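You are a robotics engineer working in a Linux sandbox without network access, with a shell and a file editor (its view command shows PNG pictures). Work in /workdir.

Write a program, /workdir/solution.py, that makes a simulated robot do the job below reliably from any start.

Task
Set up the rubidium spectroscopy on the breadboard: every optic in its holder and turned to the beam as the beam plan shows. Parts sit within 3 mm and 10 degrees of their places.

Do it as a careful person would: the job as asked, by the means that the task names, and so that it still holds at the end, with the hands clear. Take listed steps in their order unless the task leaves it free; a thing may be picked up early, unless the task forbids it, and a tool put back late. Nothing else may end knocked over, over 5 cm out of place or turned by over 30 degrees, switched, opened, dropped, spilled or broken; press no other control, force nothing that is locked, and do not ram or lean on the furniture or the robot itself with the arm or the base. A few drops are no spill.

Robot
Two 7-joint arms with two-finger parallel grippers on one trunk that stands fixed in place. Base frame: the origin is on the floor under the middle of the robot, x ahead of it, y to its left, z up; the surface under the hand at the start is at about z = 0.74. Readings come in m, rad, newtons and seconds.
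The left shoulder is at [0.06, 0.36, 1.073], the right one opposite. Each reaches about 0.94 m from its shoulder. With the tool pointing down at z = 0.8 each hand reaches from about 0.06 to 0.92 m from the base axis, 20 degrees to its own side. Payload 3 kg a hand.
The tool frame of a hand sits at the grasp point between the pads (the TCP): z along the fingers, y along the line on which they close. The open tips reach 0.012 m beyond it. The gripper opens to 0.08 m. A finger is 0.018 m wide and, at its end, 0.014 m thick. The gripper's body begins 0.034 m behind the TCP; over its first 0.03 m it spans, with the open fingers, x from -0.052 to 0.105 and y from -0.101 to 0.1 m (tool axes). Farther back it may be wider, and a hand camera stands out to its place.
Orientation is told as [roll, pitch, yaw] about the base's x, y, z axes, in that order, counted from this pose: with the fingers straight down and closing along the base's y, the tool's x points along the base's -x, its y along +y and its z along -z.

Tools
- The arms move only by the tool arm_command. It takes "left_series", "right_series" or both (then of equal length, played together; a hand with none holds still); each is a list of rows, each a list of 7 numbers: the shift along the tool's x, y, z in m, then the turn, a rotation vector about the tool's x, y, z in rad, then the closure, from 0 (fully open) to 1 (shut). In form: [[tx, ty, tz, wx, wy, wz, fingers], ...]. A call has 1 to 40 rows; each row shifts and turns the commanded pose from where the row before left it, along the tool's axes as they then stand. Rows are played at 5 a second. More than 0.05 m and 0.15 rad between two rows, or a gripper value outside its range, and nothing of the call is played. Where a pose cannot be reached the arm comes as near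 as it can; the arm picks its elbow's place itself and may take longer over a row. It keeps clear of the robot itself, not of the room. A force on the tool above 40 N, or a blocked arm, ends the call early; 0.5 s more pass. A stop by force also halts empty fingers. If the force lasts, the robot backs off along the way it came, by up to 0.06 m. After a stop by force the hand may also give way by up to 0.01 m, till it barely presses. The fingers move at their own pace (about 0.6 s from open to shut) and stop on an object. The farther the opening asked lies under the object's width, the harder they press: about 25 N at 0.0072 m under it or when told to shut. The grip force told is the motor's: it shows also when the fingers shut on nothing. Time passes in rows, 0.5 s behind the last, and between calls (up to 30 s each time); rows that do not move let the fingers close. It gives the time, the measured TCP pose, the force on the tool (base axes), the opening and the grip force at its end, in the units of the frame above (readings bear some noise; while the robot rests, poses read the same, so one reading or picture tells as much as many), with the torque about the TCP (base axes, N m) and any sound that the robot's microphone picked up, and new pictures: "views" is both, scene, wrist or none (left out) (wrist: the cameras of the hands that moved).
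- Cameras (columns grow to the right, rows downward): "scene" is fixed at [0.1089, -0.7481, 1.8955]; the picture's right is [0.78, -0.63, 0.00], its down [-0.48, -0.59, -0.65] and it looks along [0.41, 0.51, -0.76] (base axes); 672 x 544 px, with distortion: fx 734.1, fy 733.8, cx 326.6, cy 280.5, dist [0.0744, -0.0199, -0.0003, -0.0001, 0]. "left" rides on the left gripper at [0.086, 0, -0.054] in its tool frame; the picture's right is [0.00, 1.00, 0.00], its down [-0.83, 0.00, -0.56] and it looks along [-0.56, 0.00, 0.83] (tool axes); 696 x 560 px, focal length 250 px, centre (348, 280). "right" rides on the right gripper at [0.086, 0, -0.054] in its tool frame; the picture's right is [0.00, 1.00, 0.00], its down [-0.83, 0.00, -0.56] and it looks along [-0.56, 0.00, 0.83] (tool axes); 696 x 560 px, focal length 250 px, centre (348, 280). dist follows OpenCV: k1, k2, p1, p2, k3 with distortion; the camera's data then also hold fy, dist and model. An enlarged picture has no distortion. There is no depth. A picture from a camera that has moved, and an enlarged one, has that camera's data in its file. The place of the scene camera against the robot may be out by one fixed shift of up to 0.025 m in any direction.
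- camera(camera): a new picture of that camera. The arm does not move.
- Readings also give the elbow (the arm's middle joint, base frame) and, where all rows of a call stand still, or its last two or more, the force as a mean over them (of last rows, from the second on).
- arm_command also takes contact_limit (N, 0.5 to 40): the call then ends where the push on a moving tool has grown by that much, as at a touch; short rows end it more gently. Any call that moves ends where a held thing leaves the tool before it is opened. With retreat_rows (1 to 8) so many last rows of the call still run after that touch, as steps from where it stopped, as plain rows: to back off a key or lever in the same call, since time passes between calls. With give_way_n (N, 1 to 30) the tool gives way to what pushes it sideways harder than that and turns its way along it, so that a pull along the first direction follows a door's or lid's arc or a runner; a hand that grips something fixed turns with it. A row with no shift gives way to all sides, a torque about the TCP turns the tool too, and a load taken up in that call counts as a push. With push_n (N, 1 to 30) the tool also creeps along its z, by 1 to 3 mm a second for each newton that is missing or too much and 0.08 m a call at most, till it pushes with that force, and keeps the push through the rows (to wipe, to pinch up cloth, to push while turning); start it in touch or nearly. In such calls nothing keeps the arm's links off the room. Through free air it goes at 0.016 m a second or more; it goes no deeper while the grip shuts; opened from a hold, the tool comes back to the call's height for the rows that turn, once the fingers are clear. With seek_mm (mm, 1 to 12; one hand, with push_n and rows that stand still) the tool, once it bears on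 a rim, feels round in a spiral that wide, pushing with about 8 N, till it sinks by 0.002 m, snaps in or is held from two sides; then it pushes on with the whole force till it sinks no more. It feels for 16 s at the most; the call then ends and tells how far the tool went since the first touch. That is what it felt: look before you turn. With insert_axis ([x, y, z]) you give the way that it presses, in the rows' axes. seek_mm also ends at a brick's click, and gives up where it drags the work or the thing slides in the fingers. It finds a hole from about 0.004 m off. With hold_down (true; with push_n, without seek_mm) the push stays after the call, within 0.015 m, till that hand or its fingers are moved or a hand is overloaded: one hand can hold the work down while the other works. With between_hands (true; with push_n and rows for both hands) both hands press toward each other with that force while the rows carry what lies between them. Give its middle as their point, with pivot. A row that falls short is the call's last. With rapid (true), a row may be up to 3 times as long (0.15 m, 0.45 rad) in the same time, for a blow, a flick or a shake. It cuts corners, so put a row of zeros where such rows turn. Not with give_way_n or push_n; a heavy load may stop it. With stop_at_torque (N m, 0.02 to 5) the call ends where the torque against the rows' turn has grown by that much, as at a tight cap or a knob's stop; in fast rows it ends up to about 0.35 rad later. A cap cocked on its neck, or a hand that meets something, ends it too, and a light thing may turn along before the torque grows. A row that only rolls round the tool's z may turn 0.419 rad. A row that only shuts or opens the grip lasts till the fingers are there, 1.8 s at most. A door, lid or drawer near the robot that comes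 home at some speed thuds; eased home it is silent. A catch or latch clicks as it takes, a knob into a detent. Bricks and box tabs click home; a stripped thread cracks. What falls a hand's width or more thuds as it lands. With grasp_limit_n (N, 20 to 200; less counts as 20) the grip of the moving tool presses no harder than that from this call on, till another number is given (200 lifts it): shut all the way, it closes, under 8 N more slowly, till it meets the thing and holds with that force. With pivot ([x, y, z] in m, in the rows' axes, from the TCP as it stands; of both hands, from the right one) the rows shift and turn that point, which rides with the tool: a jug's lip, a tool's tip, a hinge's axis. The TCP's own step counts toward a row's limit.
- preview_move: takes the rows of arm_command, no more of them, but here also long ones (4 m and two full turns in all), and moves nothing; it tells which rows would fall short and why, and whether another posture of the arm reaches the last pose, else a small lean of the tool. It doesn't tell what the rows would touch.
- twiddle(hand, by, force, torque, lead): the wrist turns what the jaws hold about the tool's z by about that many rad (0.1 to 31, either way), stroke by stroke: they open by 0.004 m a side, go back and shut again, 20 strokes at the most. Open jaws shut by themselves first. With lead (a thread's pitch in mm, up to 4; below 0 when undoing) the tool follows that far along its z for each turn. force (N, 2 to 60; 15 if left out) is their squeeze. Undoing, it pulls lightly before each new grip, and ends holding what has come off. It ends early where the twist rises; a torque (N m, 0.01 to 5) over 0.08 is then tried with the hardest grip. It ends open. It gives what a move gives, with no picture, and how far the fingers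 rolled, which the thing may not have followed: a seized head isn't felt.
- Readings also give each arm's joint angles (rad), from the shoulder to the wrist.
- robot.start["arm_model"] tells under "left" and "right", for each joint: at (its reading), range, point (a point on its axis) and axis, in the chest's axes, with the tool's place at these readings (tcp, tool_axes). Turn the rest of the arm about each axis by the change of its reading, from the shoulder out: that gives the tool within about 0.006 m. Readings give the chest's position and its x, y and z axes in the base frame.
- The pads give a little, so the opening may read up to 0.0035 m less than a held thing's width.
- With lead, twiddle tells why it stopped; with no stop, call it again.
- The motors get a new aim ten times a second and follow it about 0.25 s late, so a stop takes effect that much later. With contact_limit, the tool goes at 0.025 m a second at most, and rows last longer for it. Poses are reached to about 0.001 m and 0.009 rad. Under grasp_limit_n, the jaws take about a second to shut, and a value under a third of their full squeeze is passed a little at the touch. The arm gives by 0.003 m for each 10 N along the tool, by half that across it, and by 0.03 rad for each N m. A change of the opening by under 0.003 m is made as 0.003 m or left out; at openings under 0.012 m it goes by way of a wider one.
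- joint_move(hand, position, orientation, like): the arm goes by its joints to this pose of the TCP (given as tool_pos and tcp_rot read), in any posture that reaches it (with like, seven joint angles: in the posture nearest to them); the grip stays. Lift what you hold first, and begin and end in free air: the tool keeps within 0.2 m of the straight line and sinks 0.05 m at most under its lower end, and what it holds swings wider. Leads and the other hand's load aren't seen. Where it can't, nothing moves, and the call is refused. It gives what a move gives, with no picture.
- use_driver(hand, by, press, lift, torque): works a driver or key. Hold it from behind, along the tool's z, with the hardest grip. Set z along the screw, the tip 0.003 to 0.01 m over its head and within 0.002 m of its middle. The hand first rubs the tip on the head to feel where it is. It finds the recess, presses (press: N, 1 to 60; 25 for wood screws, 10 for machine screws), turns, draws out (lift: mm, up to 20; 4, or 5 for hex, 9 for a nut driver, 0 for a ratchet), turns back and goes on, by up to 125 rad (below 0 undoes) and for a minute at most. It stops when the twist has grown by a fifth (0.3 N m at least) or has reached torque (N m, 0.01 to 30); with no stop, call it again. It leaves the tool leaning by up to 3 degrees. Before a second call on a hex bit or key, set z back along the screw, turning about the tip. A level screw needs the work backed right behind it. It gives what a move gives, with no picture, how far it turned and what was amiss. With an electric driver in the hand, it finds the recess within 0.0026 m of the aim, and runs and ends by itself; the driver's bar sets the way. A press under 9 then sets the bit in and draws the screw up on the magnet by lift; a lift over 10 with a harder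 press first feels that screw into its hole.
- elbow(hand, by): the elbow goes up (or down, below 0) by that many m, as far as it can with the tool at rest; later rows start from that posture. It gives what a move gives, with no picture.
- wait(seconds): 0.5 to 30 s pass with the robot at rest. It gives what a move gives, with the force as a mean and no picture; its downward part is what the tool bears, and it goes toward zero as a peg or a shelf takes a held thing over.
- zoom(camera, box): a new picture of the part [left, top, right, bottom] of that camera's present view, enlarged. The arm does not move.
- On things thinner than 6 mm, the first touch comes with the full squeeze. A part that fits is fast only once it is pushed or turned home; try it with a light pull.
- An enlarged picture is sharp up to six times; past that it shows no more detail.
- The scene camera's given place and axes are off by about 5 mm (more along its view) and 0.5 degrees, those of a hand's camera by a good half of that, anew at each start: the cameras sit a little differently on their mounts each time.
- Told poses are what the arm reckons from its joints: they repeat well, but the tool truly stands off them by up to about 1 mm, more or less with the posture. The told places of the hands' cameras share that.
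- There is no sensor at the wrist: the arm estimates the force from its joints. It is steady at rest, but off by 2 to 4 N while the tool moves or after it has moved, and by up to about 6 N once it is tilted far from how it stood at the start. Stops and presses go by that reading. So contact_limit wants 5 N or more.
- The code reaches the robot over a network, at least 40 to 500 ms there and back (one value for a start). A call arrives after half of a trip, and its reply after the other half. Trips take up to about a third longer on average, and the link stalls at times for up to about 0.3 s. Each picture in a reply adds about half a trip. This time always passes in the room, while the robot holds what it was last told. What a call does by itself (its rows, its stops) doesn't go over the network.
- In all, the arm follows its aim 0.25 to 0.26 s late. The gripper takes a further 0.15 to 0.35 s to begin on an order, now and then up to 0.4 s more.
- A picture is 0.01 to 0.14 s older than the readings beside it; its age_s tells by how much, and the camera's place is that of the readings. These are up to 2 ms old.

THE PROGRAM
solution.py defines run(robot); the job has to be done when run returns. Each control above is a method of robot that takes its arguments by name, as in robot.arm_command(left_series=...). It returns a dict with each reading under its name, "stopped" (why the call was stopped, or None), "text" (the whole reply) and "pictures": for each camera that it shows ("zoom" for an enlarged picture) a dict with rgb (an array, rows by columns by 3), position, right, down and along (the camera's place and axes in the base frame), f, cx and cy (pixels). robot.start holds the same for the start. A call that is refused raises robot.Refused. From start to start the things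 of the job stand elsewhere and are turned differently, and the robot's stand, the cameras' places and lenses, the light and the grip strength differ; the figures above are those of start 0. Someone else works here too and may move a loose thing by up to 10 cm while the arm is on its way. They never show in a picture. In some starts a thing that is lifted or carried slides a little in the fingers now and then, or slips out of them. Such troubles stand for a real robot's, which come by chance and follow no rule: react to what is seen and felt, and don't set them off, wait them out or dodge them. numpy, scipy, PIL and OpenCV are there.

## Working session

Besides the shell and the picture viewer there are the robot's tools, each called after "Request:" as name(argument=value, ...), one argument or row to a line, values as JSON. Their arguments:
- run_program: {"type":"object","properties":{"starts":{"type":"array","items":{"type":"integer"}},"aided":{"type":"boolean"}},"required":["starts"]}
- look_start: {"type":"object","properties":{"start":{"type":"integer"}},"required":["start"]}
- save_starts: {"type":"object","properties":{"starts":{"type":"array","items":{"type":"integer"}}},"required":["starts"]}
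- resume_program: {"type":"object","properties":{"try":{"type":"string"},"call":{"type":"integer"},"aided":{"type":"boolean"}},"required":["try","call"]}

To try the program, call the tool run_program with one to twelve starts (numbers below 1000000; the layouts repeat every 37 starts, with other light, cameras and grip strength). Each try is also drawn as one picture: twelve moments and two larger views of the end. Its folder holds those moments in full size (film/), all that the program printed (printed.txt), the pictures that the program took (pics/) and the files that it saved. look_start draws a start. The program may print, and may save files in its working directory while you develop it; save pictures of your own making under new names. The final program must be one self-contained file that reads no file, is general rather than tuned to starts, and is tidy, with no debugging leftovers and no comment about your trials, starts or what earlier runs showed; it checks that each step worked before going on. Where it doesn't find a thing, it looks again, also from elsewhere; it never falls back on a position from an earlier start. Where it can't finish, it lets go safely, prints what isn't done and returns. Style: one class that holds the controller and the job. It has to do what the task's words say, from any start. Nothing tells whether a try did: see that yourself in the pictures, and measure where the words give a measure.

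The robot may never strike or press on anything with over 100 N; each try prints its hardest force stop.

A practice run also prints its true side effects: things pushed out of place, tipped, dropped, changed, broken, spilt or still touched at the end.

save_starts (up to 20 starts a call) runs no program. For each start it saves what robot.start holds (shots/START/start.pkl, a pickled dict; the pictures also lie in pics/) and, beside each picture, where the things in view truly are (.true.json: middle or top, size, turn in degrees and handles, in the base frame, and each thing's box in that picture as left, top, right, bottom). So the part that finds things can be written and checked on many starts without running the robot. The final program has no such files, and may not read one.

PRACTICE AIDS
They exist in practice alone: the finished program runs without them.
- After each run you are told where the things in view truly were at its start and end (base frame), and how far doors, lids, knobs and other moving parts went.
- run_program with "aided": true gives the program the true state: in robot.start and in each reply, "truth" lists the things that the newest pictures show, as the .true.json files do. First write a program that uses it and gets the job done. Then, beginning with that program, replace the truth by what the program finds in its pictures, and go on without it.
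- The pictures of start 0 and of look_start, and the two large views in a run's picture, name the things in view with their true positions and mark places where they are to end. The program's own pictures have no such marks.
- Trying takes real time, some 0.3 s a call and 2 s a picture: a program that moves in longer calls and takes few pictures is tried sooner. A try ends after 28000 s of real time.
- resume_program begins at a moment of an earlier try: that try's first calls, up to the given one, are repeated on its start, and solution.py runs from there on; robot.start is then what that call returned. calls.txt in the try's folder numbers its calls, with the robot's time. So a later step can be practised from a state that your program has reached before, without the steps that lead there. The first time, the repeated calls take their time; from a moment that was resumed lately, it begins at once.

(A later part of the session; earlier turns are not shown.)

Request:
run_program(
  starts=[16,17,18,19,20,21,22,23],
  aided=true,
)

```text
start 16: the program ran to its end; ended at 1818 s after 853 calls; force stops 0; side effects: none; picture: runs/020_start16/film.png
truly, at the start (base frame, m): rubidium vapour cell middle [0.581, -0.374, 0.763], turned 6.0 degrees; blue waveplate middle [0.499, 0.06, 0.791], turned -1.0 degrees; mirror mount middle [0.488, 0.34, 0.778], turned -116.0 degrees; orange photodiode middle [0.601, 0.097, 0.798], turned -144.0 degrees; white iris middle [0.556, 0.018, 0.791], turned -140.0 degrees; mirror mount middle [0.36, 0.28, 0.789], turned 10.0 degrees; purple filter holder middle [0.428, 0.19, 0.788], turned 74.0 degrees; splitter cube middle [0.375, 0.136, 0.773], turned -35.0 degrees; green lens holder middle [0.386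, -0.546, 0.778], turned -177.0 degrees; mirror mount middle [0.357, -0.146, 0.778], turned -143.0 degrees; red beam collimator middle [0.613, -0.063, 0.789], turned 16.0 degrees; yellow waveplate middle [0.719, -0.241, 0.778], turned 67.0 degrees; mirror mount middle [0.447, -0.184, 0.791], turned -164.0 degrees; beam dump middle [0.55, -0.293, 0.787], turned -122.0 degrees; post stand middle [0.522, -0.448, 0.755], turned -80.0 degrees; post stand middle [0.501, 0.222, 0.755], turned -89.0 degrees
truly, at the end (base frame, m): rubidium vapour cell middle [0.536, -0.098, 0.816], turned -90.0 degrees; blue waveplate middle [0.535, 0.035, 0.797], turned 0.0 degrees; mirror mount middle [0.636, 0.101, 0.797], turned -45.0 degrees; orange photodiode middle [0.457, -0.195, 0.804], turned -180.0 degrees; white iris middle [0.63, 0.025, 0.797], turned -179.0 degrees; mirror mount middle [0.53, 0.101, 0.797], turned 44.0 degrees; purple filter holder middle [0.535, -0.22, 0.796], turned 0.0 degrees; splitter cube middle [0.535, -0.025, 0.792], turned -90.0 degrees; green lens holder middle [0.457, -0.11, 0.797], turned 0.0 degrees; mirror mount middle [0.451, -0.019, 0.797], turned 45.0 degrees; red beam collimator middle [0.63, -0.085, 0.795], turned 179.0 degrees; yellow waveplate middle [0.535, -0.17, 0.797], turned 0.0 degrees; mirror mount middle [0.535, -0.283, 0.797], turned -180.0 degrees; beam dump middle [0.592, -0.025, 0.793], turned -90.0 degrees; post stand middle [0.522, -0.448, 0.755], turned -80.0 degrees
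All optics are in place.
calls 853 pics 244 clock 1818.0 real 2648 MB 953

start 17: the program ran to its end; ended at 879 s after 435 calls; force stops 0; side effects: none; picture: runs/020_start17/film.png
truly, at the start (base frame, m): rubidium vapour cell middle [0.493, -0.205, 0.765], turned 53.0 degrees; blue waveplate middle [0.543, 0.244, 0.778], turned 140.0 degrees; mirror mount middle [0.626, 0.418, 0.778], turned -178.0 degrees; orange photodiode middle [0.705, 0.272, 0.785], turned -25.0 degrees; white iris middle [0.655, 0.014, 0.791], turned -177.0 degrees; mirror mount middle [0.467, 0.393, 0.789], turned 128.0 degrees; purple filter holder middle [0.553, 0.153, 0.79], turned 127.0 degrees; splitter cube middle [0.556, 0.088, 0.786], turned -9.0 degrees; green lens holder middle [0.711, -0.079, 0.747], turned 68.0 degrees; mirror mount middle [0.567, -0.057, 0.791], turned 161.0 degrees; red beam collimator middle [0.568, 0.019, 0.789], turned -72.0 degrees; yellow waveplate middle [0.502, -0.132, 0.791], turned 32.0 degrees; mirror mount middle [0.405, -0.132, 0.778], turned -145.0 degrees; beam dump middle [0.618, -0.422, 0.774], turned 39.0 degrees; post stand middle [0.515, 0.345, 0.755], turned -89.0 degrees; post stand middle [0.525, -0.312, 0.755], turned -90.0 degrees
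truly, at the end (base frame, m): rubidium vapour cell middle [0.535, 0.002, 0.816], turned -90.0 degrees; blue waveplate middle [0.535, 0.135, 0.797], turned -179.0 degrees; mirror mount middle [0.636, 0.201, 0.797], turned -45.0 degrees; orange photodiode middle [0.457, -0.094, 0.804], turned 179.0 degrees; white iris middle [0.63, 0.125, 0.797], turned 179.0 degrees; mirror mount middle [0.529, 0.201, 0.797], turned 45.0 degrees; purple filter holder middle [0.535, -0.12, 0.796], turned 0.0 degrees; splitter cube middle [0.535, 0.075, 0.792], turned -90.0 degrees; green lens holder middle [0.711, -0.079, 0.747], turned 68.0 degrees; mirror mount middle [0.535, -0.183, 0.797], turned 179.0 degrees; red beam collimator middle [0.63, 0.015, 0.795], turned -180.0 degrees; yellow waveplate middle [0.535, -0.07, 0.797], turned -180.0 degrees; mirror mount middle [0.452, 0.081, 0.797], turned 45.0 degrees; beam dump middle [0.592, 0.075, 0.793], turned -90.0 degrees
Not in place: lens
calls 435 pics 128 clock 878.7 real 1460 MB 947

start 18: the program ran to its end; ended at 1756 s after 700 calls; force stops 0; side effects: none; picture: runs/020_start18/film.png
truly, at the start (base frame, m): rubidium vapour cell middle [0.836, -0.122, 0.752], turned -159.0 degrees; blue waveplate middle [0.501, 0.446, 0.778], turned -177.0 degrees; mirror mount middle [0.726, 0.297, 0.791], turned -10.0 degrees; orange photodiode middle [0.608, 0.146, 0.798], turned 134.0 degrees; white iris middle [0.65, 0.228, 0.791], turned -53.0 degrees; mirror mount middle [0.866, 0.381, 0.778], turned -102.0 degrees; purple filter holder middle [0.821, 0.493, 0.777], turned 25.0 degrees; splitter cube middle [0.618, 0.438, 0.784], turned -105.0 degrees; green lens holder middle [0.602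, 0.027, 0.791], turned 176.0 degrees; mirror mount middle [0.516, -0.118, 0.778], turned 87.0 degrees; red beam collimator middle [0.813, -0.018, 0.789], turned 54.0 degrees; yellow waveplate middle [0.846, -0.294, 0.778], turned -96.0 degrees; mirror mount middle [0.763, 0.124, 0.791], turned -72.0 degrees; beam dump middle [0.745, 0.07, 0.787], turned 111.0 degrees; post stand middle [0.658, 0.457, 0.755], turned -82.0 degrees; post stand middle [0.705, -0.248, 0.755], turned -74.0 degrees
truly, at the end (base frame, m): rubidium vapour cell middle [0.685, 0.103, 0.816], turned -90.0 degrees; blue waveplate middle [0.685, 0.235, 0.797], turned 0.0 degrees; mirror mount middle [0.601, 0.181, 0.797], turned 45.0 degrees; orange photodiode middle [0.607, 0.005, 0.804], turned 180.0 degrees; white iris middle [0.78, 0.225, 0.797], turned 180.0 degrees; mirror mount middle [0.786, 0.301, 0.797], turned -46.0 degrees; purple filter holder middle [0.685, -0.02, 0.796], turned -1.0 degrees; splitter cube middle [0.685, 0.175, 0.792], turned -90.0 degrees; green lens holder middle [0.607, 0.09, 0.797], turned -180.0 degrees; mirror mount middle [0.685, -0.083, 0.797], turned 180.0 degrees; red beam collimator middle [0.78, 0.115, 0.795], turned -180.0 degrees; yellow waveplate middle [0.685, 0.03, 0.797], turned 0.0 degrees; mirror mount middle [0.679, 0.301, 0.797], turned 44.0 degrees; beam dump middle [0.742, 0.175, 0.793], turned -90.0 degrees
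All optics are in place.
calls 700 pics 206 clock 1755.4 real 2464 MB 956

start 19: the program ran to its end; ended at 1098 s after 608 calls; force stops 0; side effects: none; picture: runs/020_start19/film.png
truly, at the start (base frame, m): rubidium vapour cell middle [0.679, -0.116, 0.765], turned -81.0 degrees; blue waveplate middle [0.737, 0.296, 0.778], turned 104.0 degrees; mirror mount middle [0.63, -0.014, 0.791], turned -164.0 degrees; orange photodiode middle [0.516, 0.168, 0.798], turned -176.0 degrees; white iris middle [0.436, 0.103, 0.778], turned 123.0 degrees; mirror mount middle [0.575, 0.218, 0.791], turned 110.0 degrees; purple filter holder middle [0.419, 0.214, 0.777], turned 6.0 degrees; splitter cube middle [0.606, 0.148, 0.786], turned 57.0 degrees; green lens holder middle [0.616, -0.147, 0.791], turned 129.0 degrees; mirror mount middle [0.504, -0.146, 0.791], turned 67.0 degrees; red beam collimator middle [0.412, -0.418, 0.776], turned 28.0 degrees; yellow waveplate middle [0.468, -0.341, 0.789], turned -66.0 degrees; mirror mount middle [0.741, -0.332, 0.789], turned 36.0 degrees; beam dump middle [0.495, -0.202, 0.787], turned -102.0 degrees; post stand middle [0.606, -0.317, 0.755], turned -95.0 degrees; post stand middle [0.575, 0.332, 0.755], turned -90.0 degrees
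truly, at the end (base frame, m): rubidium vapour cell middle [0.584, 0.002, 0.816], turned 90.0 degrees; blue waveplate middle [0.585, 0.135, 0.797], turned -179.0 degrees; mirror mount middle [0.686, 0.201, 0.797], turned -45.0 degrees; orange photodiode middle [0.507, -0.094, 0.804], turned -180.0 degrees; white iris middle [0.68, 0.125, 0.797], turned 1.0 degrees; mirror mount middle [0.579, 0.201, 0.797], turned 45.0 degrees; purple filter holder middle [0.585, -0.12, 0.796], turned 0.0 degrees; splitter cube middle [0.585, 0.075, 0.792], turned -89.0 degrees; green lens holder middle [0.507, -0.01, 0.797], turned 0.0 degrees; mirror mount middle [0.501, 0.081, 0.797], turned 45.0 degrees; red beam collimator middle [0.68, 0.015, 0.795], turned 180.0 degrees; yellow waveplate middle [0.585, -0.07, 0.797], turned 0.0 degrees; mirror mount middle [0.585, -0.183, 0.797], turned 180.0 degrees; beam dump middle [0.642, 0.075, 0.793], turned -90.0 degrees
All optics are in place.
calls 608 pics 180 clock 1097.8 real 1798 MB 1006

start 20: the program ran to its end; ended at 1317 s after 581 calls; force stops 0; side effects: none; picture: runs/020_start20/film.png
truly, at the start (base frame, m): rubidium vapour cell middle [0.639, -0.055, 0.765], turned -120.0 degrees; blue waveplate middle [0.841, 0.47, 0.778], turned -88.0 degrees; mirror mount middle [0.859, 0.394, 0.759], turned 7.0 degrees; orange photodiode middle [0.596, 0.492, 0.785], turned 12.0 degrees; white iris middle [0.732, 0.499, 0.778], turned 77.0 degrees; mirror mount middle [0.602, 0.349, 0.789], turned -39.0 degrees; purple filter holder middle [0.665, 0.054, 0.79], turned -57.0 degrees; splitter cube middle [0.805, 0.282, 0.786], turned -169.0 degrees; green lens holder middle [0.545, -0.316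, 0.778], turned 2.0 degrees; mirror mount middle [0.721, -0.369, 0.778], turned -130.0 degrees; red beam collimator middle [0.866, -0.193, 0.76], turned 114.0 degrees; yellow waveplate middle [0.826, -0.062, 0.778], turned -115.0 degrees; mirror mount middle [0.784, -0.255, 0.789], turned 151.0 degrees; beam dump middle [0.619, 0.016, 0.787], turned -3.0 degrees; post stand middle [0.703, -0.245, 0.755], turned -83.0 degrees; post stand middle [0.675, 0.382, 0.755], turned -90.0 degrees
truly, at the end (base frame, m): rubidium vapour cell middle [0.686, 0.052, 0.816], turned 90.0 degrees; blue waveplate middle [0.685, 0.185, 0.797], turned -179.0 degrees; mirror mount middle [0.601, 0.131, 0.797], turned 45.0 degrees; orange photodiode middle [0.607, -0.044, 0.804], turned 180.0 degrees; white iris middle [0.78, 0.175, 0.797], turned 0.0 degrees; mirror mount middle [0.679, 0.251, 0.797], turned 45.0 degrees; purple filter holder middle [0.685, -0.07, 0.796], turned 1.0 degrees; splitter cube middle [0.685, 0.125, 0.792], turned 90.0 degrees; green lens holder middle [0.607, 0.04, 0.797], turned 0.0 degrees; mirror mount middle [0.685, -0.133, 0.797], turned -180.0 degrees; red beam collimator middle [0.78, 0.066, 0.795], turned -180.0 degrees; yellow waveplate middle [0.685, -0.02, 0.797], turned 180.0 degrees; mirror mount middle [0.786, 0.251, 0.797], turned -45.0 degrees; beam dump middle [0.742, 0.125, 0.793], turned -89.0 degrees
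All optics are in place.
calls 581 pics 170 clock 1316.8 real 1979 MB 955

start 21: the program ran to its end; ended at 1160 s after 572 calls; force stops 0; side effects: none; picture: runs/020_start21/film.png
truly, at the start (base frame, m): rubidium vapour cell middle [0.672, -0.285, 0.759], turned 141.0 degrees; blue waveplate middle [0.698, 0.381, 0.778], turned -14.0 degrees; mirror mount middle [0.365, 0.013, 0.778], turned 29.0 degrees; orange photodiode middle [0.693, 0.172, 0.785], turned 144.0 degrees; white iris middle [0.479, 0.376, 0.778], turned -38.0 degrees; mirror mount middle [0.709, 0.023, 0.778], turned -90.0 degrees; purple filter holder middle [0.557, 0.044, 0.79], turned -63.0 degrees; splitter cube middle [0.565, 0.294, 0.784], turned 29.0 degrees; green lens holder middle [0.352, -0.203, 0.778], turned -102.0 degrees; mirror mount middle [0.496, -0.151, 0.791], turned -105.0 degrees; red beam collimator middle [0.588, -0.483, 0.776], turned -160.0 degrees; yellow waveplate middle [0.418, -0.252, 0.791], turned 119.0 degrees; mirror mount middle [0.597, -0.137, 0.791], turned -114.0 degrees; beam dump middle [0.453, -0.491, 0.774], turned 30.0 degrees; post stand middle [0.525, -0.362, 0.755], turned -90.0 degrees; post stand middle [0.495, 0.269, 0.755], turned -90.0 degrees
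truly, at the end (base frame, m): rubidium vapour cell middle [0.536, -0.047, 0.816], turned -90.0 degrees; blue waveplate middle [0.535, 0.085, 0.797], turned -180.0 degrees; mirror mount middle [0.535, -0.233, 0.797], turned 179.0 degrees; orange photodiode middle [0.457, -0.145, 0.804], turned -180.0 degrees; white iris middle [0.63, 0.075, 0.797], turned -179.0 degrees; mirror mount middle [0.635, 0.151, 0.797], turned -45.0 degrees; purple filter holder middle [0.535, -0.17, 0.796], turned 0.0 degrees; splitter cube middle [0.535, 0.025, 0.792], turned 90.0 degrees; green lens holder middle [0.457, -0.06, 0.797], turned 0.0 degrees; mirror mount middle [0.53, 0.151, 0.797], turned 45.0 degrees; red beam collimator middle [0.63, -0.035, 0.795], turned 180.0 degrees; yellow waveplate middle [0.535, -0.12, 0.797], turned 179.0 degrees; mirror mount middle [0.451, 0.031, 0.797], turned 45.0 degrees; beam dump middle [0.592, 0.025, 0.793], turned -90.0 degrees
All optics are in place.
calls 572 pics 170 clock 1159.8 real 1763 MB 999

start 22: the program ran to its end; ended at 824 s after 430 calls; force stops 0; side effects: none; picture: runs/020_start22/film.png
truly, at the start (base frame, m): rubidium vapour cell middle [0.734, -0.103, 0.765], turned -5.0 degrees; blue waveplate middle [0.552, 0.086, 0.778], turned 55.0 degrees; mirror mount middle [0.763, 0.033, 0.791], turned 154.0 degrees; orange photodiode middle [0.845, 0.226, 0.785], turned -45.0 degrees; white iris middle [0.632, 0.445, 0.778], turned -175.0 degrees; mirror mount middle [0.524, 0.233, 0.778], turned -110.0 degrees; purple filter holder middle [0.856, 0.087, 0.777], turned 129.0 degrees; splitter cube middle [0.72, 0.324, 0.784], turned -14.0 degrees; green lens holder middle [0.652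, -0.08, 0.791], turned 39.0 degrees; mirror mount middle [0.751, -0.397, 0.778], turned -99.0 degrees; red beam collimator middle [0.819, -0.407, 0.776], turned 118.0 degrees; yellow waveplate middle [0.648, -0.418, 0.778], turned 46.0 degrees; mirror mount middle [0.808, -0.309, 0.789], turned 77.0 degrees; beam dump middle [0.698, -0.003, 0.787], turned -136.0 degrees; post stand middle [0.724, 0.344, 0.755], turned -103.0 degrees; post stand middle [0.706, -0.312, 0.755], turned -91.0 degrees
truly, at the end (base frame, m): rubidium vapour cell middle [0.684, 0.002, 0.816], turned -90.0 degrees; blue waveplate middle [0.685, 0.135, 0.797], turned 0.0 degrees; mirror mount middle [0.786, 0.2, 0.797], turned -46.0 degrees; orange photodiode middle [0.607, -0.095, 0.804], turned 180.0 degrees; white iris middle [0.78, 0.125, 0.797], turned 1.0 degrees; mirror mount middle [0.679, 0.201, 0.797], turned 45.0 degrees; purple filter holder middle [0.685, -0.12, 0.796], turned 0.0 degrees; splitter cube middle [0.685, 0.075, 0.792], turned 0.0 degrees; green lens holder middle [0.607, -0.01, 0.797], turned 180.0 degrees; mirror mount middle [0.685, -0.183, 0.797], turned 179.0 degrees; red beam collimator middle [0.78, 0.015, 0.795], turned 180.0 degrees; yellow waveplate middle [0.685, -0.07, 0.797], turned 1.0 degrees; mirror mount middle [0.601, 0.08, 0.797], turned 45.0 degrees; beam dump middle [0.742, 0.075, 0.793], turned -90.0 degrees
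All optics are in place.
calls 430 pics 126 clock 824.0 real 1316 MB 987

start 23: the program did not end by itself; ended at 261 s after 109 calls; force stops 0; side effects: sp mirror3 is still touched; picture: runs/020_start23/film.png
truly, at the start (base frame, m): rubidium vapour cell middle [0.462, -0.326, 0.752], turned -122.0 degrees; blue waveplate middle [0.795, 0.196, 0.778], turned -58.0 degrees; mirror mount middle [0.505, 0.144, 0.778], turned 139.0 degrees; orange photodiode middle [0.553, 0.33, 0.785], turned 164.0 degrees; white iris middle [0.64, 0.068, 0.791], turned 132.0 degrees; mirror mount middle [0.483, 0.043, 0.778], turned 25.0 degrees; purple filter holder middle [0.718, 0.143, 0.777], turned -13.0 degrees; splitter cube middle [0.748, 0.046, 0.786], turned -20.0 degrees; green lens holder middle [0.81, -0.386, 0.778], turned -42.0 degrees; mirror mount middle [0.571, -0.503, 0.778], turned -169.0 degrees; red beam collimator middle [0.814, -0.285, 0.776], turned 84.0 degrees; yellow waveplate middle [0.701, -0.492, 0.778], turned 52.0 degrees; mirror mount middle [0.723, -0.173, 0.791], turned 11.0 degrees; beam dump middle [0.458, -0.414, 0.774], turned -93.0 degrees; post stand middle [0.625, -0.412, 0.755], turned -90.0 degrees; post stand middle [0.625, 0.232, 0.755], turned -90.0 degrees
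truly, at the end (base frame, m): rubidium vapour cell middle [0.462, -0.326, 0.752], turned -122.0 degrees; white iris middle [0.73, 0.025, 0.797], turned 0.0 degrees; mirror mount middle [0.483, 0.043, 0.778], turned 25.0 degrees; purple filter holder middle [0.718, 0.143, 0.777], turned -13.0 degrees; green lens holder middle [0.81, -0.386, 0.778], turned -42.0 degrees; mirror mount middle [0.571, -0.503, 0.778], turned -169.0 degrees; red beam collimator middle [0.73, -0.085, 0.795], turned 180.0 degrees; yellow waveplate middle [0.701, -0.492, 0.778], turned 52.0 degrees; mirror mount middle [0.723, -0.173, 0.791], turned 11.0 degrees; beam dump middle [0.458, -0.414, 0.774], turned -93.0 degrees; post stand middle [0.625, -0.412, 0.755], turned -90.0 degrees; spectroscopy leaflet middle [0.978, -0.354, 0.873], turned -85.0 degrees; beam plan middle [0.993, 0.147, 0.873], turned -93.0 degrees; post stand middle [0.625, 0.232, 0.755], turned -90.0 degrees
```

```bash
cd /workdir; tail -12 runs/020_start23/log.txt | cut -c1-200; cat runs/020_start23/printed.txt | tail; tail -4 runs/020_start23/calls.txt | cut -c1-300; ls -la runs/020_start23; grep -n "cube" runs/020_start22/log.txt | cut -c1-200; sed -n '/MOVE cube/,/  put/p' runs/020_start22/log.txt | cut -c1-150
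```

```text
[86 211s 508r]   grip True gap36.5 F41.9
[86 211s 510r]   route rows20 fall 64 64 64 haz12
[89 219s 521r]   load s0.58 d (-0.6 -0.1 0.2) (0.9 -0.3 0.0) gap36.5 ERR(-0.8 -1.0 0.1) y1 t1/1
[91 222s 526r]   load s0.68 d (-0.3 -0.1 0.4) (0.1 0.9 0.1) gap36.5 ERR(-0.4 -0.6 0.7) y1 t1/0
[91 222s 526r]   seat (0.2 -0.6 -0.0)
[94 231s 535r]   home (1.1 -0.2 -0.2) F [-1.5, -1.7, 1.5]
[95 231s 538r]   load s0.69 d (-0.2 -0.1 0.2) (0.0 0.3 0.1) gap36.5 ERR(-0.2 -1.5 0.2) y0 t1/0
[99 238s 545r]   put ERR(-0.8 -0.2 0.0) y-0 t0/0
[99 238s 546r] MOVE mirror>HOME right c0.5 w38 g53 lean15/15 from(723.1 -181.0 753.0) t1
[102 247s 553r]   meas 1 shift (0.4 0.2 -0.1) ERR(-0.9 -0.6 -0.1) y0 t0/0 c0.5
[107 255s 562r]   meas 2 shift (0.1 0.1 -0.3) ERR(-0.7 -0.5 -0.4) y0 t0/0 c0.5
[109 261s 565r]   grip True gap37.8 F41.9
106 255.0 s arm_command
107 255.5 s camera
108 258.9 s arm_command
109 261.1 s arm_command
total 20156
drwxr-xr-x  4 agent agent     4096 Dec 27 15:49 .
drwxr-xr-x 58 agent agent     4096 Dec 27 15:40 ..
-rw-r--r--  1 agent agent 19080419 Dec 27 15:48 calls.pkl
-rw-r--r--  1 agent agent     2292 Jan  1  1970 calls.txt
drwxr-xr-x  2 agent agent     4096 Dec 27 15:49 film
-rw-r--r--  1 agent agent  1396571 Jan  1  1970 film.png
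-rw-r--r--  1 agent agent     2804 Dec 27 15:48 log.txt
drwxr-xr-x  2 agent agent     4096 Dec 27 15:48 pics
-rw-r--r--  1 agent agent        0 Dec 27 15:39 printed.txt
-rw-r--r--  1 agent agent   115793 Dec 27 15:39 solution.py
-rw-r--r--  1 agent agent    14820 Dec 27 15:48 states.pkl
1:[30 47s 264r] STOCK board (685.2 9.4 753.0) missing [] ['coll47', 'phot46', 'yell40', 'lens56', 'cube37', 'filt39', 'blue46', 'cell51', 'mirr50', 'mirr47', 'mirr46', 'mirr40', 'dump37', 'iris33'] ['
78:[185 376s 714r] MOVE cube>HOME left c1.7 w34 g42 lean0/0 from(720.2 323.3 751.7) t1
194:[428 811s 1307r]   check cube (0.7 0.3 1.1) y0.0 True ERR(0.8 -0.2 1.5) y-90 t0/0
[185 376s 714r] MOVE cube>HOME left c1.7 w34 g42 lean0/0 from(720.2 323.3 751.7) t1
[187 383s 720r]   meas 1 shift (-0.1 0.1 -0.1) ERR(0.1 -0.6 1.0) y89 t0/0 c1.7
[192 389s 727r]   meas 2 shift (0.3 -0.1 -0.0) ERR(0.4 -0.7 1.0) y90 t0/0 c1.7
[194 394s 731r]   grip True gap33.5 F33.8
[194 394s 732r]   route rows12 fall 52 69 69 haz14
[197 400s 740r]   load s0.56 d (0.4 -0.1 -0.0) (0.0 -0.1 -0.2) gap33.5 ERR(0.1 -0.5 0.8) y90 t0/0
[199 402s 745r]   load s0.57 d (0.3 -0.1 -0.1) (-0.0 -0.3 -0.0) gap33.5 ERR(0.7 -0.1 0.9) y90 t0/0
[199 402s 745r]   seat (0.1 -0.3 -0.0)
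[202 410s 753r]   home (-0.1 1.0 1.1) F [-0.7, 0.1, 2.1]
[203 410s 755r]   load s0.50 d (-0.2 -0.0 0.2) (-0.0 0.4 -0.2) gap33.5 ERR(0.5 -0.5 0.1) y-90 t1/1
[207 416s 761r]   put ERR(0.1 -0.6 0.4) y-90 t0/0
```

```bash
cd /workdir && grep -v "  meas\|  seat\|  load s0.[4-9]\|  home\|  grip True\|  put\|  check\|  route\|STOPPED.*sank" runs/020_start17/log.txt | cut -c1-170; sed -n 260,500p src/c_vision.py
```

```text
[30 47s 299r] STOCK board (534.4 10.4 753.0) missing [] ['coll49', 'phot39', 'yell52', 'cube34', 'filt46', 'blue48', 'cell42', 'mirr53', 'mirr51', 'mirr47', 'mirr42', 'du
[30 47s 311r] MOVE iris>HOME left c0.0 w38 g52 lean0/0 from(654.7 14.5 753.4) t12
[53 116s 383r] MOVE cell>floor right c0.5 w25 g40 lean15/15 from(492.0 -205.2 765.3) t4
[71 155s 435r] MOVE yellow waveplate>socket right c0.0 w38 g52 lean0/0 from(501.5 -131.7 753.1) t3
[93 194s 484r] MOVE filter>socket right c0.1 w36 g51 lean0/0 from(552.3 153.0 753.2) t3
[115 235s 539r] MOVE mirror>socket right c0.6 w38 g53 lean0/0 from(569.3 -49.0 753.0) t3
[137 273s 636r] MOVE collimator>HOME left c0.0 w30 g45 lean0/0 from(572.7 21.1 753.1) t48
[160 346s 712r] MOVE mirror>HOME left c0.1 w38 g53 lean0/0 from(625.0 426.4 740.2) t1
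[182 389s 770r] MOVE dump>HOME right c0.0 w23 g38 lean0/0 from(618.8 -423.9 739.9) t1
[205 436s 827r] MOVE cube>HOME left c1.7 w34 g42 lean0/0 from(555.5 87.9 753.8) t0
[228 480s 879r] MOVE cell>HOME right c0.2 w25 g40 lean0/0 from(544.4 -439.6 752.4) t0
[257 533s 946r] MOVE mirror>HOME left c0.2 w38 g53 lean0/0 from(472.4 398.1 751.0) t1
[280 574s 1006r] MOVE blue waveplate>HOME left c0.1 w38 g52 lean15/15 from(542.9 244.6 740.5) t0
[302 612s 1055r] MOVE yellow waveplate>HOME right c0.0 w38 g52 lean0/0 from(486.5 -275.9 751.0) t1
[325 654s 1108r] MOVE filter>HOME right c0.1 w36 g51 lean0/0 from(486.5 -347.9 751.0) t1
[347 696s 1170r] MOVE mirror>HOME right c0.1 w38 g53 lean0/0 from(562.5 -347.8 751.0) t1
[369 731s 1230r] MOVE mirror>HOME left c0.1 w38 g53 lean0/0 from(399.6 -125.9 740.1) t1
[392 778s 1294r] MOVE photodiode>HOME left c0.8 w32 g47 lean15/15 from(704.8 273.0 740.5) t0


def find_board(views):
    """The board's pose, from the red beam lines drawn on it."""
    points = grid_over(np.arange(0.25, 1.1, 0.002), np.arange(-0.6, 0.6, 0.002), BOARD_TOP)
    redness = [np.clip(view.log[..., 0] - view.log[..., 1:].max(2), 0, 0.4) for view in views]
    red = top_view(views, redness, points)
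    lines = np.concatenate([np.linspace(a, b, int(length(np.subtract(a, b)))) for a, b in BEAM_LINES]) * MM
    return best_match(blur(red, 1.5) - blur(red, 5), points, np.c_[lines, np.ones(len(lines))], range(-20, 21))


def find_holes(view, board, reach):
    """The board's threaded holes that a view shows clearly, with their pixels; reach is in millimetres."""
    pixels, depth = project(view, carry(board, HOLES))
    steep = np.abs(unit(carry(board, HOLES) - place(view.pose))[:, 2])
    clear = (sample(cv2.erode(view.open, np.ones((31, 31), np.uint8), borderValue=0), pixels) > 0)
    half, inner = 2 * reach + 16, 2 * reach
    steps = np.arange(-half, half + 1) * MM / 2
    circle = length(np.moveaxis(np.mgrid[-15:16, -15:16], 0, -1)).round() == 14
    grey, found = view.log.mean(2), []
    for hole in HOLES[clear & (view.f / depth * steep > 500)]:
        patch = sample(grey, project(view, carry(board, hole + grid_over(steps, steps, 0.0)))[0])
        dark = blur(patch, 6) - blur(patch, 2.4)
        i, j = np.add(np.unravel_index(dark[16:-16, 16:-16].argmax(), (2 * inner + 1,) * 2), 16)
        if max(abs(i - half), abs(j - half)) < inner and dark[i, j] > 0.08 \
                and patch[i - 15:i + 16, j - 15:j + 16][circle].std() < 0.11:
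            fine = [0.5 * (a - c) / (a - 2 * b + c) for a, b, c in (dark[i - 1:i + 2, j], dark[i, j - 1:j + 2])]
            spot = hole + np.r_[np.add(fine, (i, j)) - half, 0] * MM / 2
            found.append([*hole, *project(view, carry(board, spot))[0]])
    return np.array(found).reshape(-1, 5)


def calibrate(views, board):
    """Corrects the board's pose and the cameras' mounts until the holes agree in all views."""
    def unpack(values):
        mounts = {side: frame(six[:3], turn(six[3:])) for side, six in ((1, values[:6]), (-1, values[6:12]))}
        for view in views:
            view.pose = view.told @ mounts[view.side]
        return board @ frame([*values[12:14], 0], turn(Z * values[14])), mounts

    def misses(values):
        pose, rows = unpack(values)[0], []
        for view, holes in sightings:
            pixels, depth = project(view, carry(pose, holes[:, :3]))
            rows.append(((pixels - holes[:, 3:]) * depth[:, None] / view.f / MM).ravel())
        return np.concatenate(rows + [values[:12] / 0.008])

    values = np.zeros(15)
    for reach in (11, 7, 4):
        pose = unpack(values)[0]
        sightings = [(view, find_holes(view, pose, reach)) for view in views]
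        values = least_squares(misses, values, loss='soft_l1', f_scale=0.3, x_scale=0.001).x
    agreeing = (length(misses(values)[:-12].reshape(-1, 2)) < 1).sum()
    return *unpack(values), agreeing


def outline_stencil(inside, outside):
    """A stencil that is positive in one rectangle and negative in the rest of another (x0, x1, y0, y1)."""
    x, y = np.mgrid[outside[0]:outside[1]:0.002, outside[2]:outside[3]:0.002].reshape(2, -1)
    within = (x > inside[0]) & (x < inside[1]) & (y > inside[2]) & (y < inside[3])
    return np.c_[x, y, np.where(within, 1 / within.sum(), -1 / (~within).sum())]


def find_furniture(views, board):
    """The stands beside the board and the cards behind it."""
    table = Record(body=TABLE, pose=board)
    for view in views:
        explain(view, [table, Record(body=BOARD, pose=board)])
    whiteness = [np.clip((view.shade[..., 1] + 0.16) / 0.1, 0, 1) * np.clip(view.shade[..., 0] / 0.4 + 1, 0, 1)
                 for view in views]
    found = []
    for side in (1, -1):
        searches = ((STANDS[side], 0.011, (-0.3, 0.25), (0.23, 0.6), (-0.145, 0.145, -0.066, 0.066),
                     (-0.16, 0.16, -0.081, 0.081), range(-40, 41, 2)),
                    (CARD, 0.0, (0.14, 0.5), (-0.1, 0.6), (0, 0.03, -0.21, 0.21),
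                     (-0.02, 0.03, -0.23, 0.23), range(-20, 21, 2)))
        for body, height, xs, ys, inside, outside, turns in searches:
            points = place(board) * (1, 1, 0) + grid_over(np.arange(*xs, 0.003), np.sort(side * np.arange(*ys, 0.003)),
                                                          TABLE_TOP + height)
            pose, score = best_match(top_view(views, whiteness, points, 0.01), points,
                                     outline_stencil(inside, outside), turns)
            pose, _ = refine(body, frame(-Z * height) @ pose, views, (0.02, 0.02, 1e-4, 1e-3, 1e-3, 0.1),
                             (4, 4, 3, 3, 2, 2, 1, 1))
            found.append(Record(body=body, pose=pose, side=side, score=score))
    return found


def top_under(things, points, first_only=False):
    """The height of the highest solid under each point; with first_only, of the plates alone."""
    heights = np.full(len(points), TABLE_TOP)
    for thing in things:
        local = carry(inverse(thing.pose), points)
        for one in thing.body.solids[:1 if first_only else None]:
            low, high = one.corners.min(0), one.corners.max(0)
            over = ((local[:, :2] > low[:2]) & (local[:, :2] < high[:2])).all(1)
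            heights[over] = np.maximum(heights[over], thing.pose[2, 3] + high[2])
    return heights


def peaks(score, count):
    found = np.argwhere((score == maximum_filter(score, 7)) & (score > 0.04))
    return found[np.argsort(-score[tuple(found.T)])[:count]]


def hot_spots(kind, clues, xs, ys, count, cards):
    """The places before the cards where the pictures show most of an optic's head, or of a colourless one's post."""
    tone = 'steel' if kind == 'iris' else SHAPES[kind].tones[0]
    images = [blur(np.maximum(clue.maps[palette(kind).index(tone)], 0), clue.f / 70) for clue in clues]
    levels = np.arange(0.752, 0.815, 0.012)
    volume = np.array([top_view(clues, images, grid_over(xs, ys, z), 1.0) * (above(cards, grid_over(xs, ys, z)) > 0)
                       for z in levels])
    spots = [(xs[i], ys[j], levels[volume[:, i, j].argmax()]) for i, j in peaks(volume.max(0), count)]
    if kind == 'iris':
        spots += [(xs[i], ys[j], 0.8) for i, j in peaks(np.sort(volume, 0)[1:4].mean(0), count)]
    return np.array(spots).reshape(-1, 3)


def improve(kind, pose, clues, spread, reach):
    """A random search for a better pose near the given one."""
    random, spread = np.random.default_rng(0), np.array(spread)
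    for shrink in (1, 0.8, 0.6, 0.4):
        changes = random.normal(size=(120, 6)) * spread * shrink
        pivot = carry(pose, SHAPES[kind].centre)
        scores = rate(kind, nudged(pose, changes, pivot), clues, reach)
        pose = nudged(pose, changes[np.argsort(-scores)[:6]].mean(0), pivot)
    return pose


def unrolled(kind, pose):
    """The pose itself; for the cell, whose roll means nothing, the pose with its z on top."""
    if kind != 'cell':
        return pose
    side = unit(np.cross(Z, pose[:3, 0]))
    return frame(place(pose), np.c_[pose[:3, 0], side, np.cross(pose[:3, 0], side)])


def rolled(kind, pose, degrees):
    """An optic turned about the axis of its head."""
    return pose @ frame(SHAPES[kind].head, about(Y, degrees)) @ frame(-SHAPES[kind].head)


def settle(kind, pose, clues):
    """The best fit near a pose, as a sighting with its score and the share of its outline that edges support."""
    upright = kind != 'cell' and pose[2, 2] > 0.995
    slack = (0.005, 0.005, 0.001, 0.01, 0.01, 0.3) if upright else (0.005, 0.005, 0.005, 0.2, 0.2, 0.3)
    pose, support = refine(SHAPES[kind], pose, clues, slack)
    if kind in ROUND_HEADS and not upright:
        poses = rolled(kind, pose, np.arange(0, 360, 3))
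        pose, support = refine(SHAPES[kind], poses[rate(kind, poses, clues, 0.0013, 0).argmax()], clues, slack)
    pose = unrolled(kind, pose)
    return Record(kind=kind, body=SHAPES[kind], pose=pose, support=support,
                  score=rate(kind, pose[None], clues, 0.0013)[0])


def sunk_in(body, pose, things):
    """The share of a body's skin that lies well inside other things, or under the table."""
    points = carry(pose, body.skin[::3, :3])
    inside = points[:, 2] < TABLE_TOP - 0.003
    for thing in things:
        if length(carry(thing.pose, thing.body.centre) - carry(pose, body.centre)) < body.radius + thing.body.radius:
            planes = thing.body.planes
            inside |= ((planes[..., :3] @ carry(inverse(thing.pose), points).T + planes[..., 3:]).max(1) < -0.002).any(0)
    return inside.mean()


def afloat(body, pose, things):
    """How far a body is from resting on the table or on any of the things."""
    points = carry(pose, body.skin[::2, :3])
    return max((points[:, 2] - top_under(things, points)).min(), 0)


def usual_poses(kind, spot, plates, seats, steps):
    """Groups of poses of an optic with its head near a spot, standing, seated or lying, each with its spread."""
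    body, groups = SHAPES[kind], []
    points = spot + grid_over(steps, steps, 0.0).reshape(-1, 3)
    points[:, 2] = top_under(plates, points, True)
    turns = frame(axes=about(Z, np.arange(0, 360, 20)))
    for height in np.unique(points[:, 2].round(4)):
        level = frame(np.c_[points[:, :2], np.full(len(points), height)])
        if kind != 'cell' and spot[2] > 0.77:
            groups.append((level[:, None] @ turns @ frame(-body.head * (1, 1, 0)), (0.002, 0.002, 0, 0, 0, 0.15)))
    for seat in seats:
        near = length((place(seat.pose) - spot)[:2]) < 0.015 + length(body.head[:2])
        if near and (seat.kind == 'cell') == (kind == 'cell'):
            groups.append((seat.pose @ turns, (0.0005, 0.0005, 0, 0, 0, 0.15)))
    if spot[2] < 0.795:
        groups += [(frame(points[::2])[:, None] @ turns @ way, (0.003, 0.003, 0.003, 0.12, 0.12, 0.15))
                   for way in resting_ways(kind)]
    return groups


def odd_poses(kind, spot, steps):
    """Poses of an optic that has fallen and leans on something, with its head near a spot."""
    turns = frame(axes=Rotation.random(400, random_state=0).as_matrix()) @ frame(-SHAPES[kind].head)
    return [(frame(spot + shift) @ turns, (0.003, 0.003, 0.003, 0.18, 0.18, 0.18))
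            for shift in product(0.7 * steps[::2], repeat=3)]


def guesses_among(kind, groups, clues):
    """The likeliest pose of each group, and the likeliest that is turned otherwise."""
    found = []
    for poses, spread in groups:
        poses = poses.reshape(-1, 4, 4)
        scores = rate(kind, poses, clues, 0.003)
        apart = length(turn_of(axes_of(poses) @ axes_of(poses[scores.argmax()]).T)) > 1
        found += [Record(score=scores[index], pose=poses[index], spread=spread)
                  for index in (scores.argmax(), np.where(apart, scores, -1).argmax())]
    return found


def best_sighting(kind, spots, clues, things, poses_at):
    """The best fit that can be had from the poses near any of the spots; its pose is None if there is none."""
    body, best, steps = SHAPES[kind], Record(score=0.1, pose=None), np.arange(-8, 9, 4) * MM
    for tries in (8, 4):
        guesses = [guess for spot in spots if best_views(clues, spot)
                   for guess in guesses_among(kind, poses_at(spot, steps), best_views(clues, spot, 5))]
        guesses.sort(key=lambda guess: -guess.score)
        for guess in guesses[:tries]:
            near = best_views(clues, carry(guess.pose, body.head))
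            if guess.score > 0.5 * guesses[0].score and near:
                sighting = settle(kind, improve(kind, guess.pose, near, guess.spread, 0.002), near)
                sighting.score -= 2 * sunk_in(body, sighting.pose, things) + 15 * afloat(body, sighting.pose, things)
                best = max(best, sighting, key=lambda one: one.score)
        if best.pose is None:
            break
        spots, steps = [carry(best.pose, body.head)], steps / 2
    return best


def search(kind, spots, clues, fixtures, others, seats, strict):
    """The best sighting of an optic near any of the spots, or None; unless strict, also a faint or a leaning one."""
    plates, things = [thing for thing in fixtures if thing.body is not CARD], [*fixtures, *others]
    best = best_sighting(kind, spots, clues, things, lambda spot, steps: usual_poses(kind, spot, plates, seats, steps))
    faint = best.score < 0.33
    if (not strict) if faint else best.pose[2, 2] < 0.99:
        spots = spots[:4] if faint else [carry(best.pose, best.body.head)]
        odd = best_sighting(kind, spots, clues, things, lambda spot, steps: odd_poses(kind, spot, steps))
        if odd.score > max(best.score + 0.03, 0.25):
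            return odd
    return best if best.score > (0.33 if strict else 0.2) else None
```

```bash
cd /workdir && ls && ls dev runs | head -150 && wc src/*
```

```text
__pycache__
dev
out
pics
runs
shots
solution.py
src
start0
dev:
base.py
build.sh
cal.py
call.py
drops.py
e1.py
ed.py
fit.py
forces.py
geo.py
gt.py
gt2.py
hook.py
lg.sh
m1.py
m2.py
m3.py
m4.py
m5.py
m6.py
m7.py
m8.py
m9.py
mk.sh
models.py
off.py
par.sh
pic.py
replay.py
res.sh
res_hook.py
sheet.py
show.py
st.py
t1.py
t10.py
t11.py
t11b.py
t12.py
t13.py
t14.py
t15.py
t16.py
t17.py
t18.py
t19.py
t2.py
t20.py
t21.py
t22.py
t23.py
t24.py
t25.py
t26.py
t27.py
t28.py
t29.py
t3.py
t30.py
t31.py
t32.py
t33.py
t34.py
t4.py
t5.py
t6.py
t7.py
t8.py
t9.py
tl.py
two.sh
x.py
x1.py
x2.py

runs:
002_start1
003_start0
004_start0
005_start0
006_start0
007_start0
007_start1
007_start10
007_start11
007_start2
007_start3
007_start4
007_start5
007_start6
007_start7
007_start8
007_start9
008_start1
009_start1
010_start1
011_start1
012_start1
013_start1
013_start2
013_start4
013_start6
014_start0
014_start3
014_start7
014_start8
015_start8
016_start10
016_start11
016_start12
016_start13
016_start14
016_start15
016_start5
016_start9
017_start12
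018_start13
018_start14
018_start15
018_start8
019_start12
019_start13
019_start6
019_start8
020_start16
020_start17
020_start18
020_start19
020_start20
020_start21
020_start22
020_start23
   169    875   7393 src/a_geometry.py
    81    828   5442 src/b_models.py
   499   3245  26187 src/c_vision.py
   256   1957  13920 src/d_grasp.py
   420   2580  23025 src/e_job.py
   234   1684  14597 src/f_steps.py
   326   1721  16675 src/g_steps.py
  1985  12890 107239 total
```

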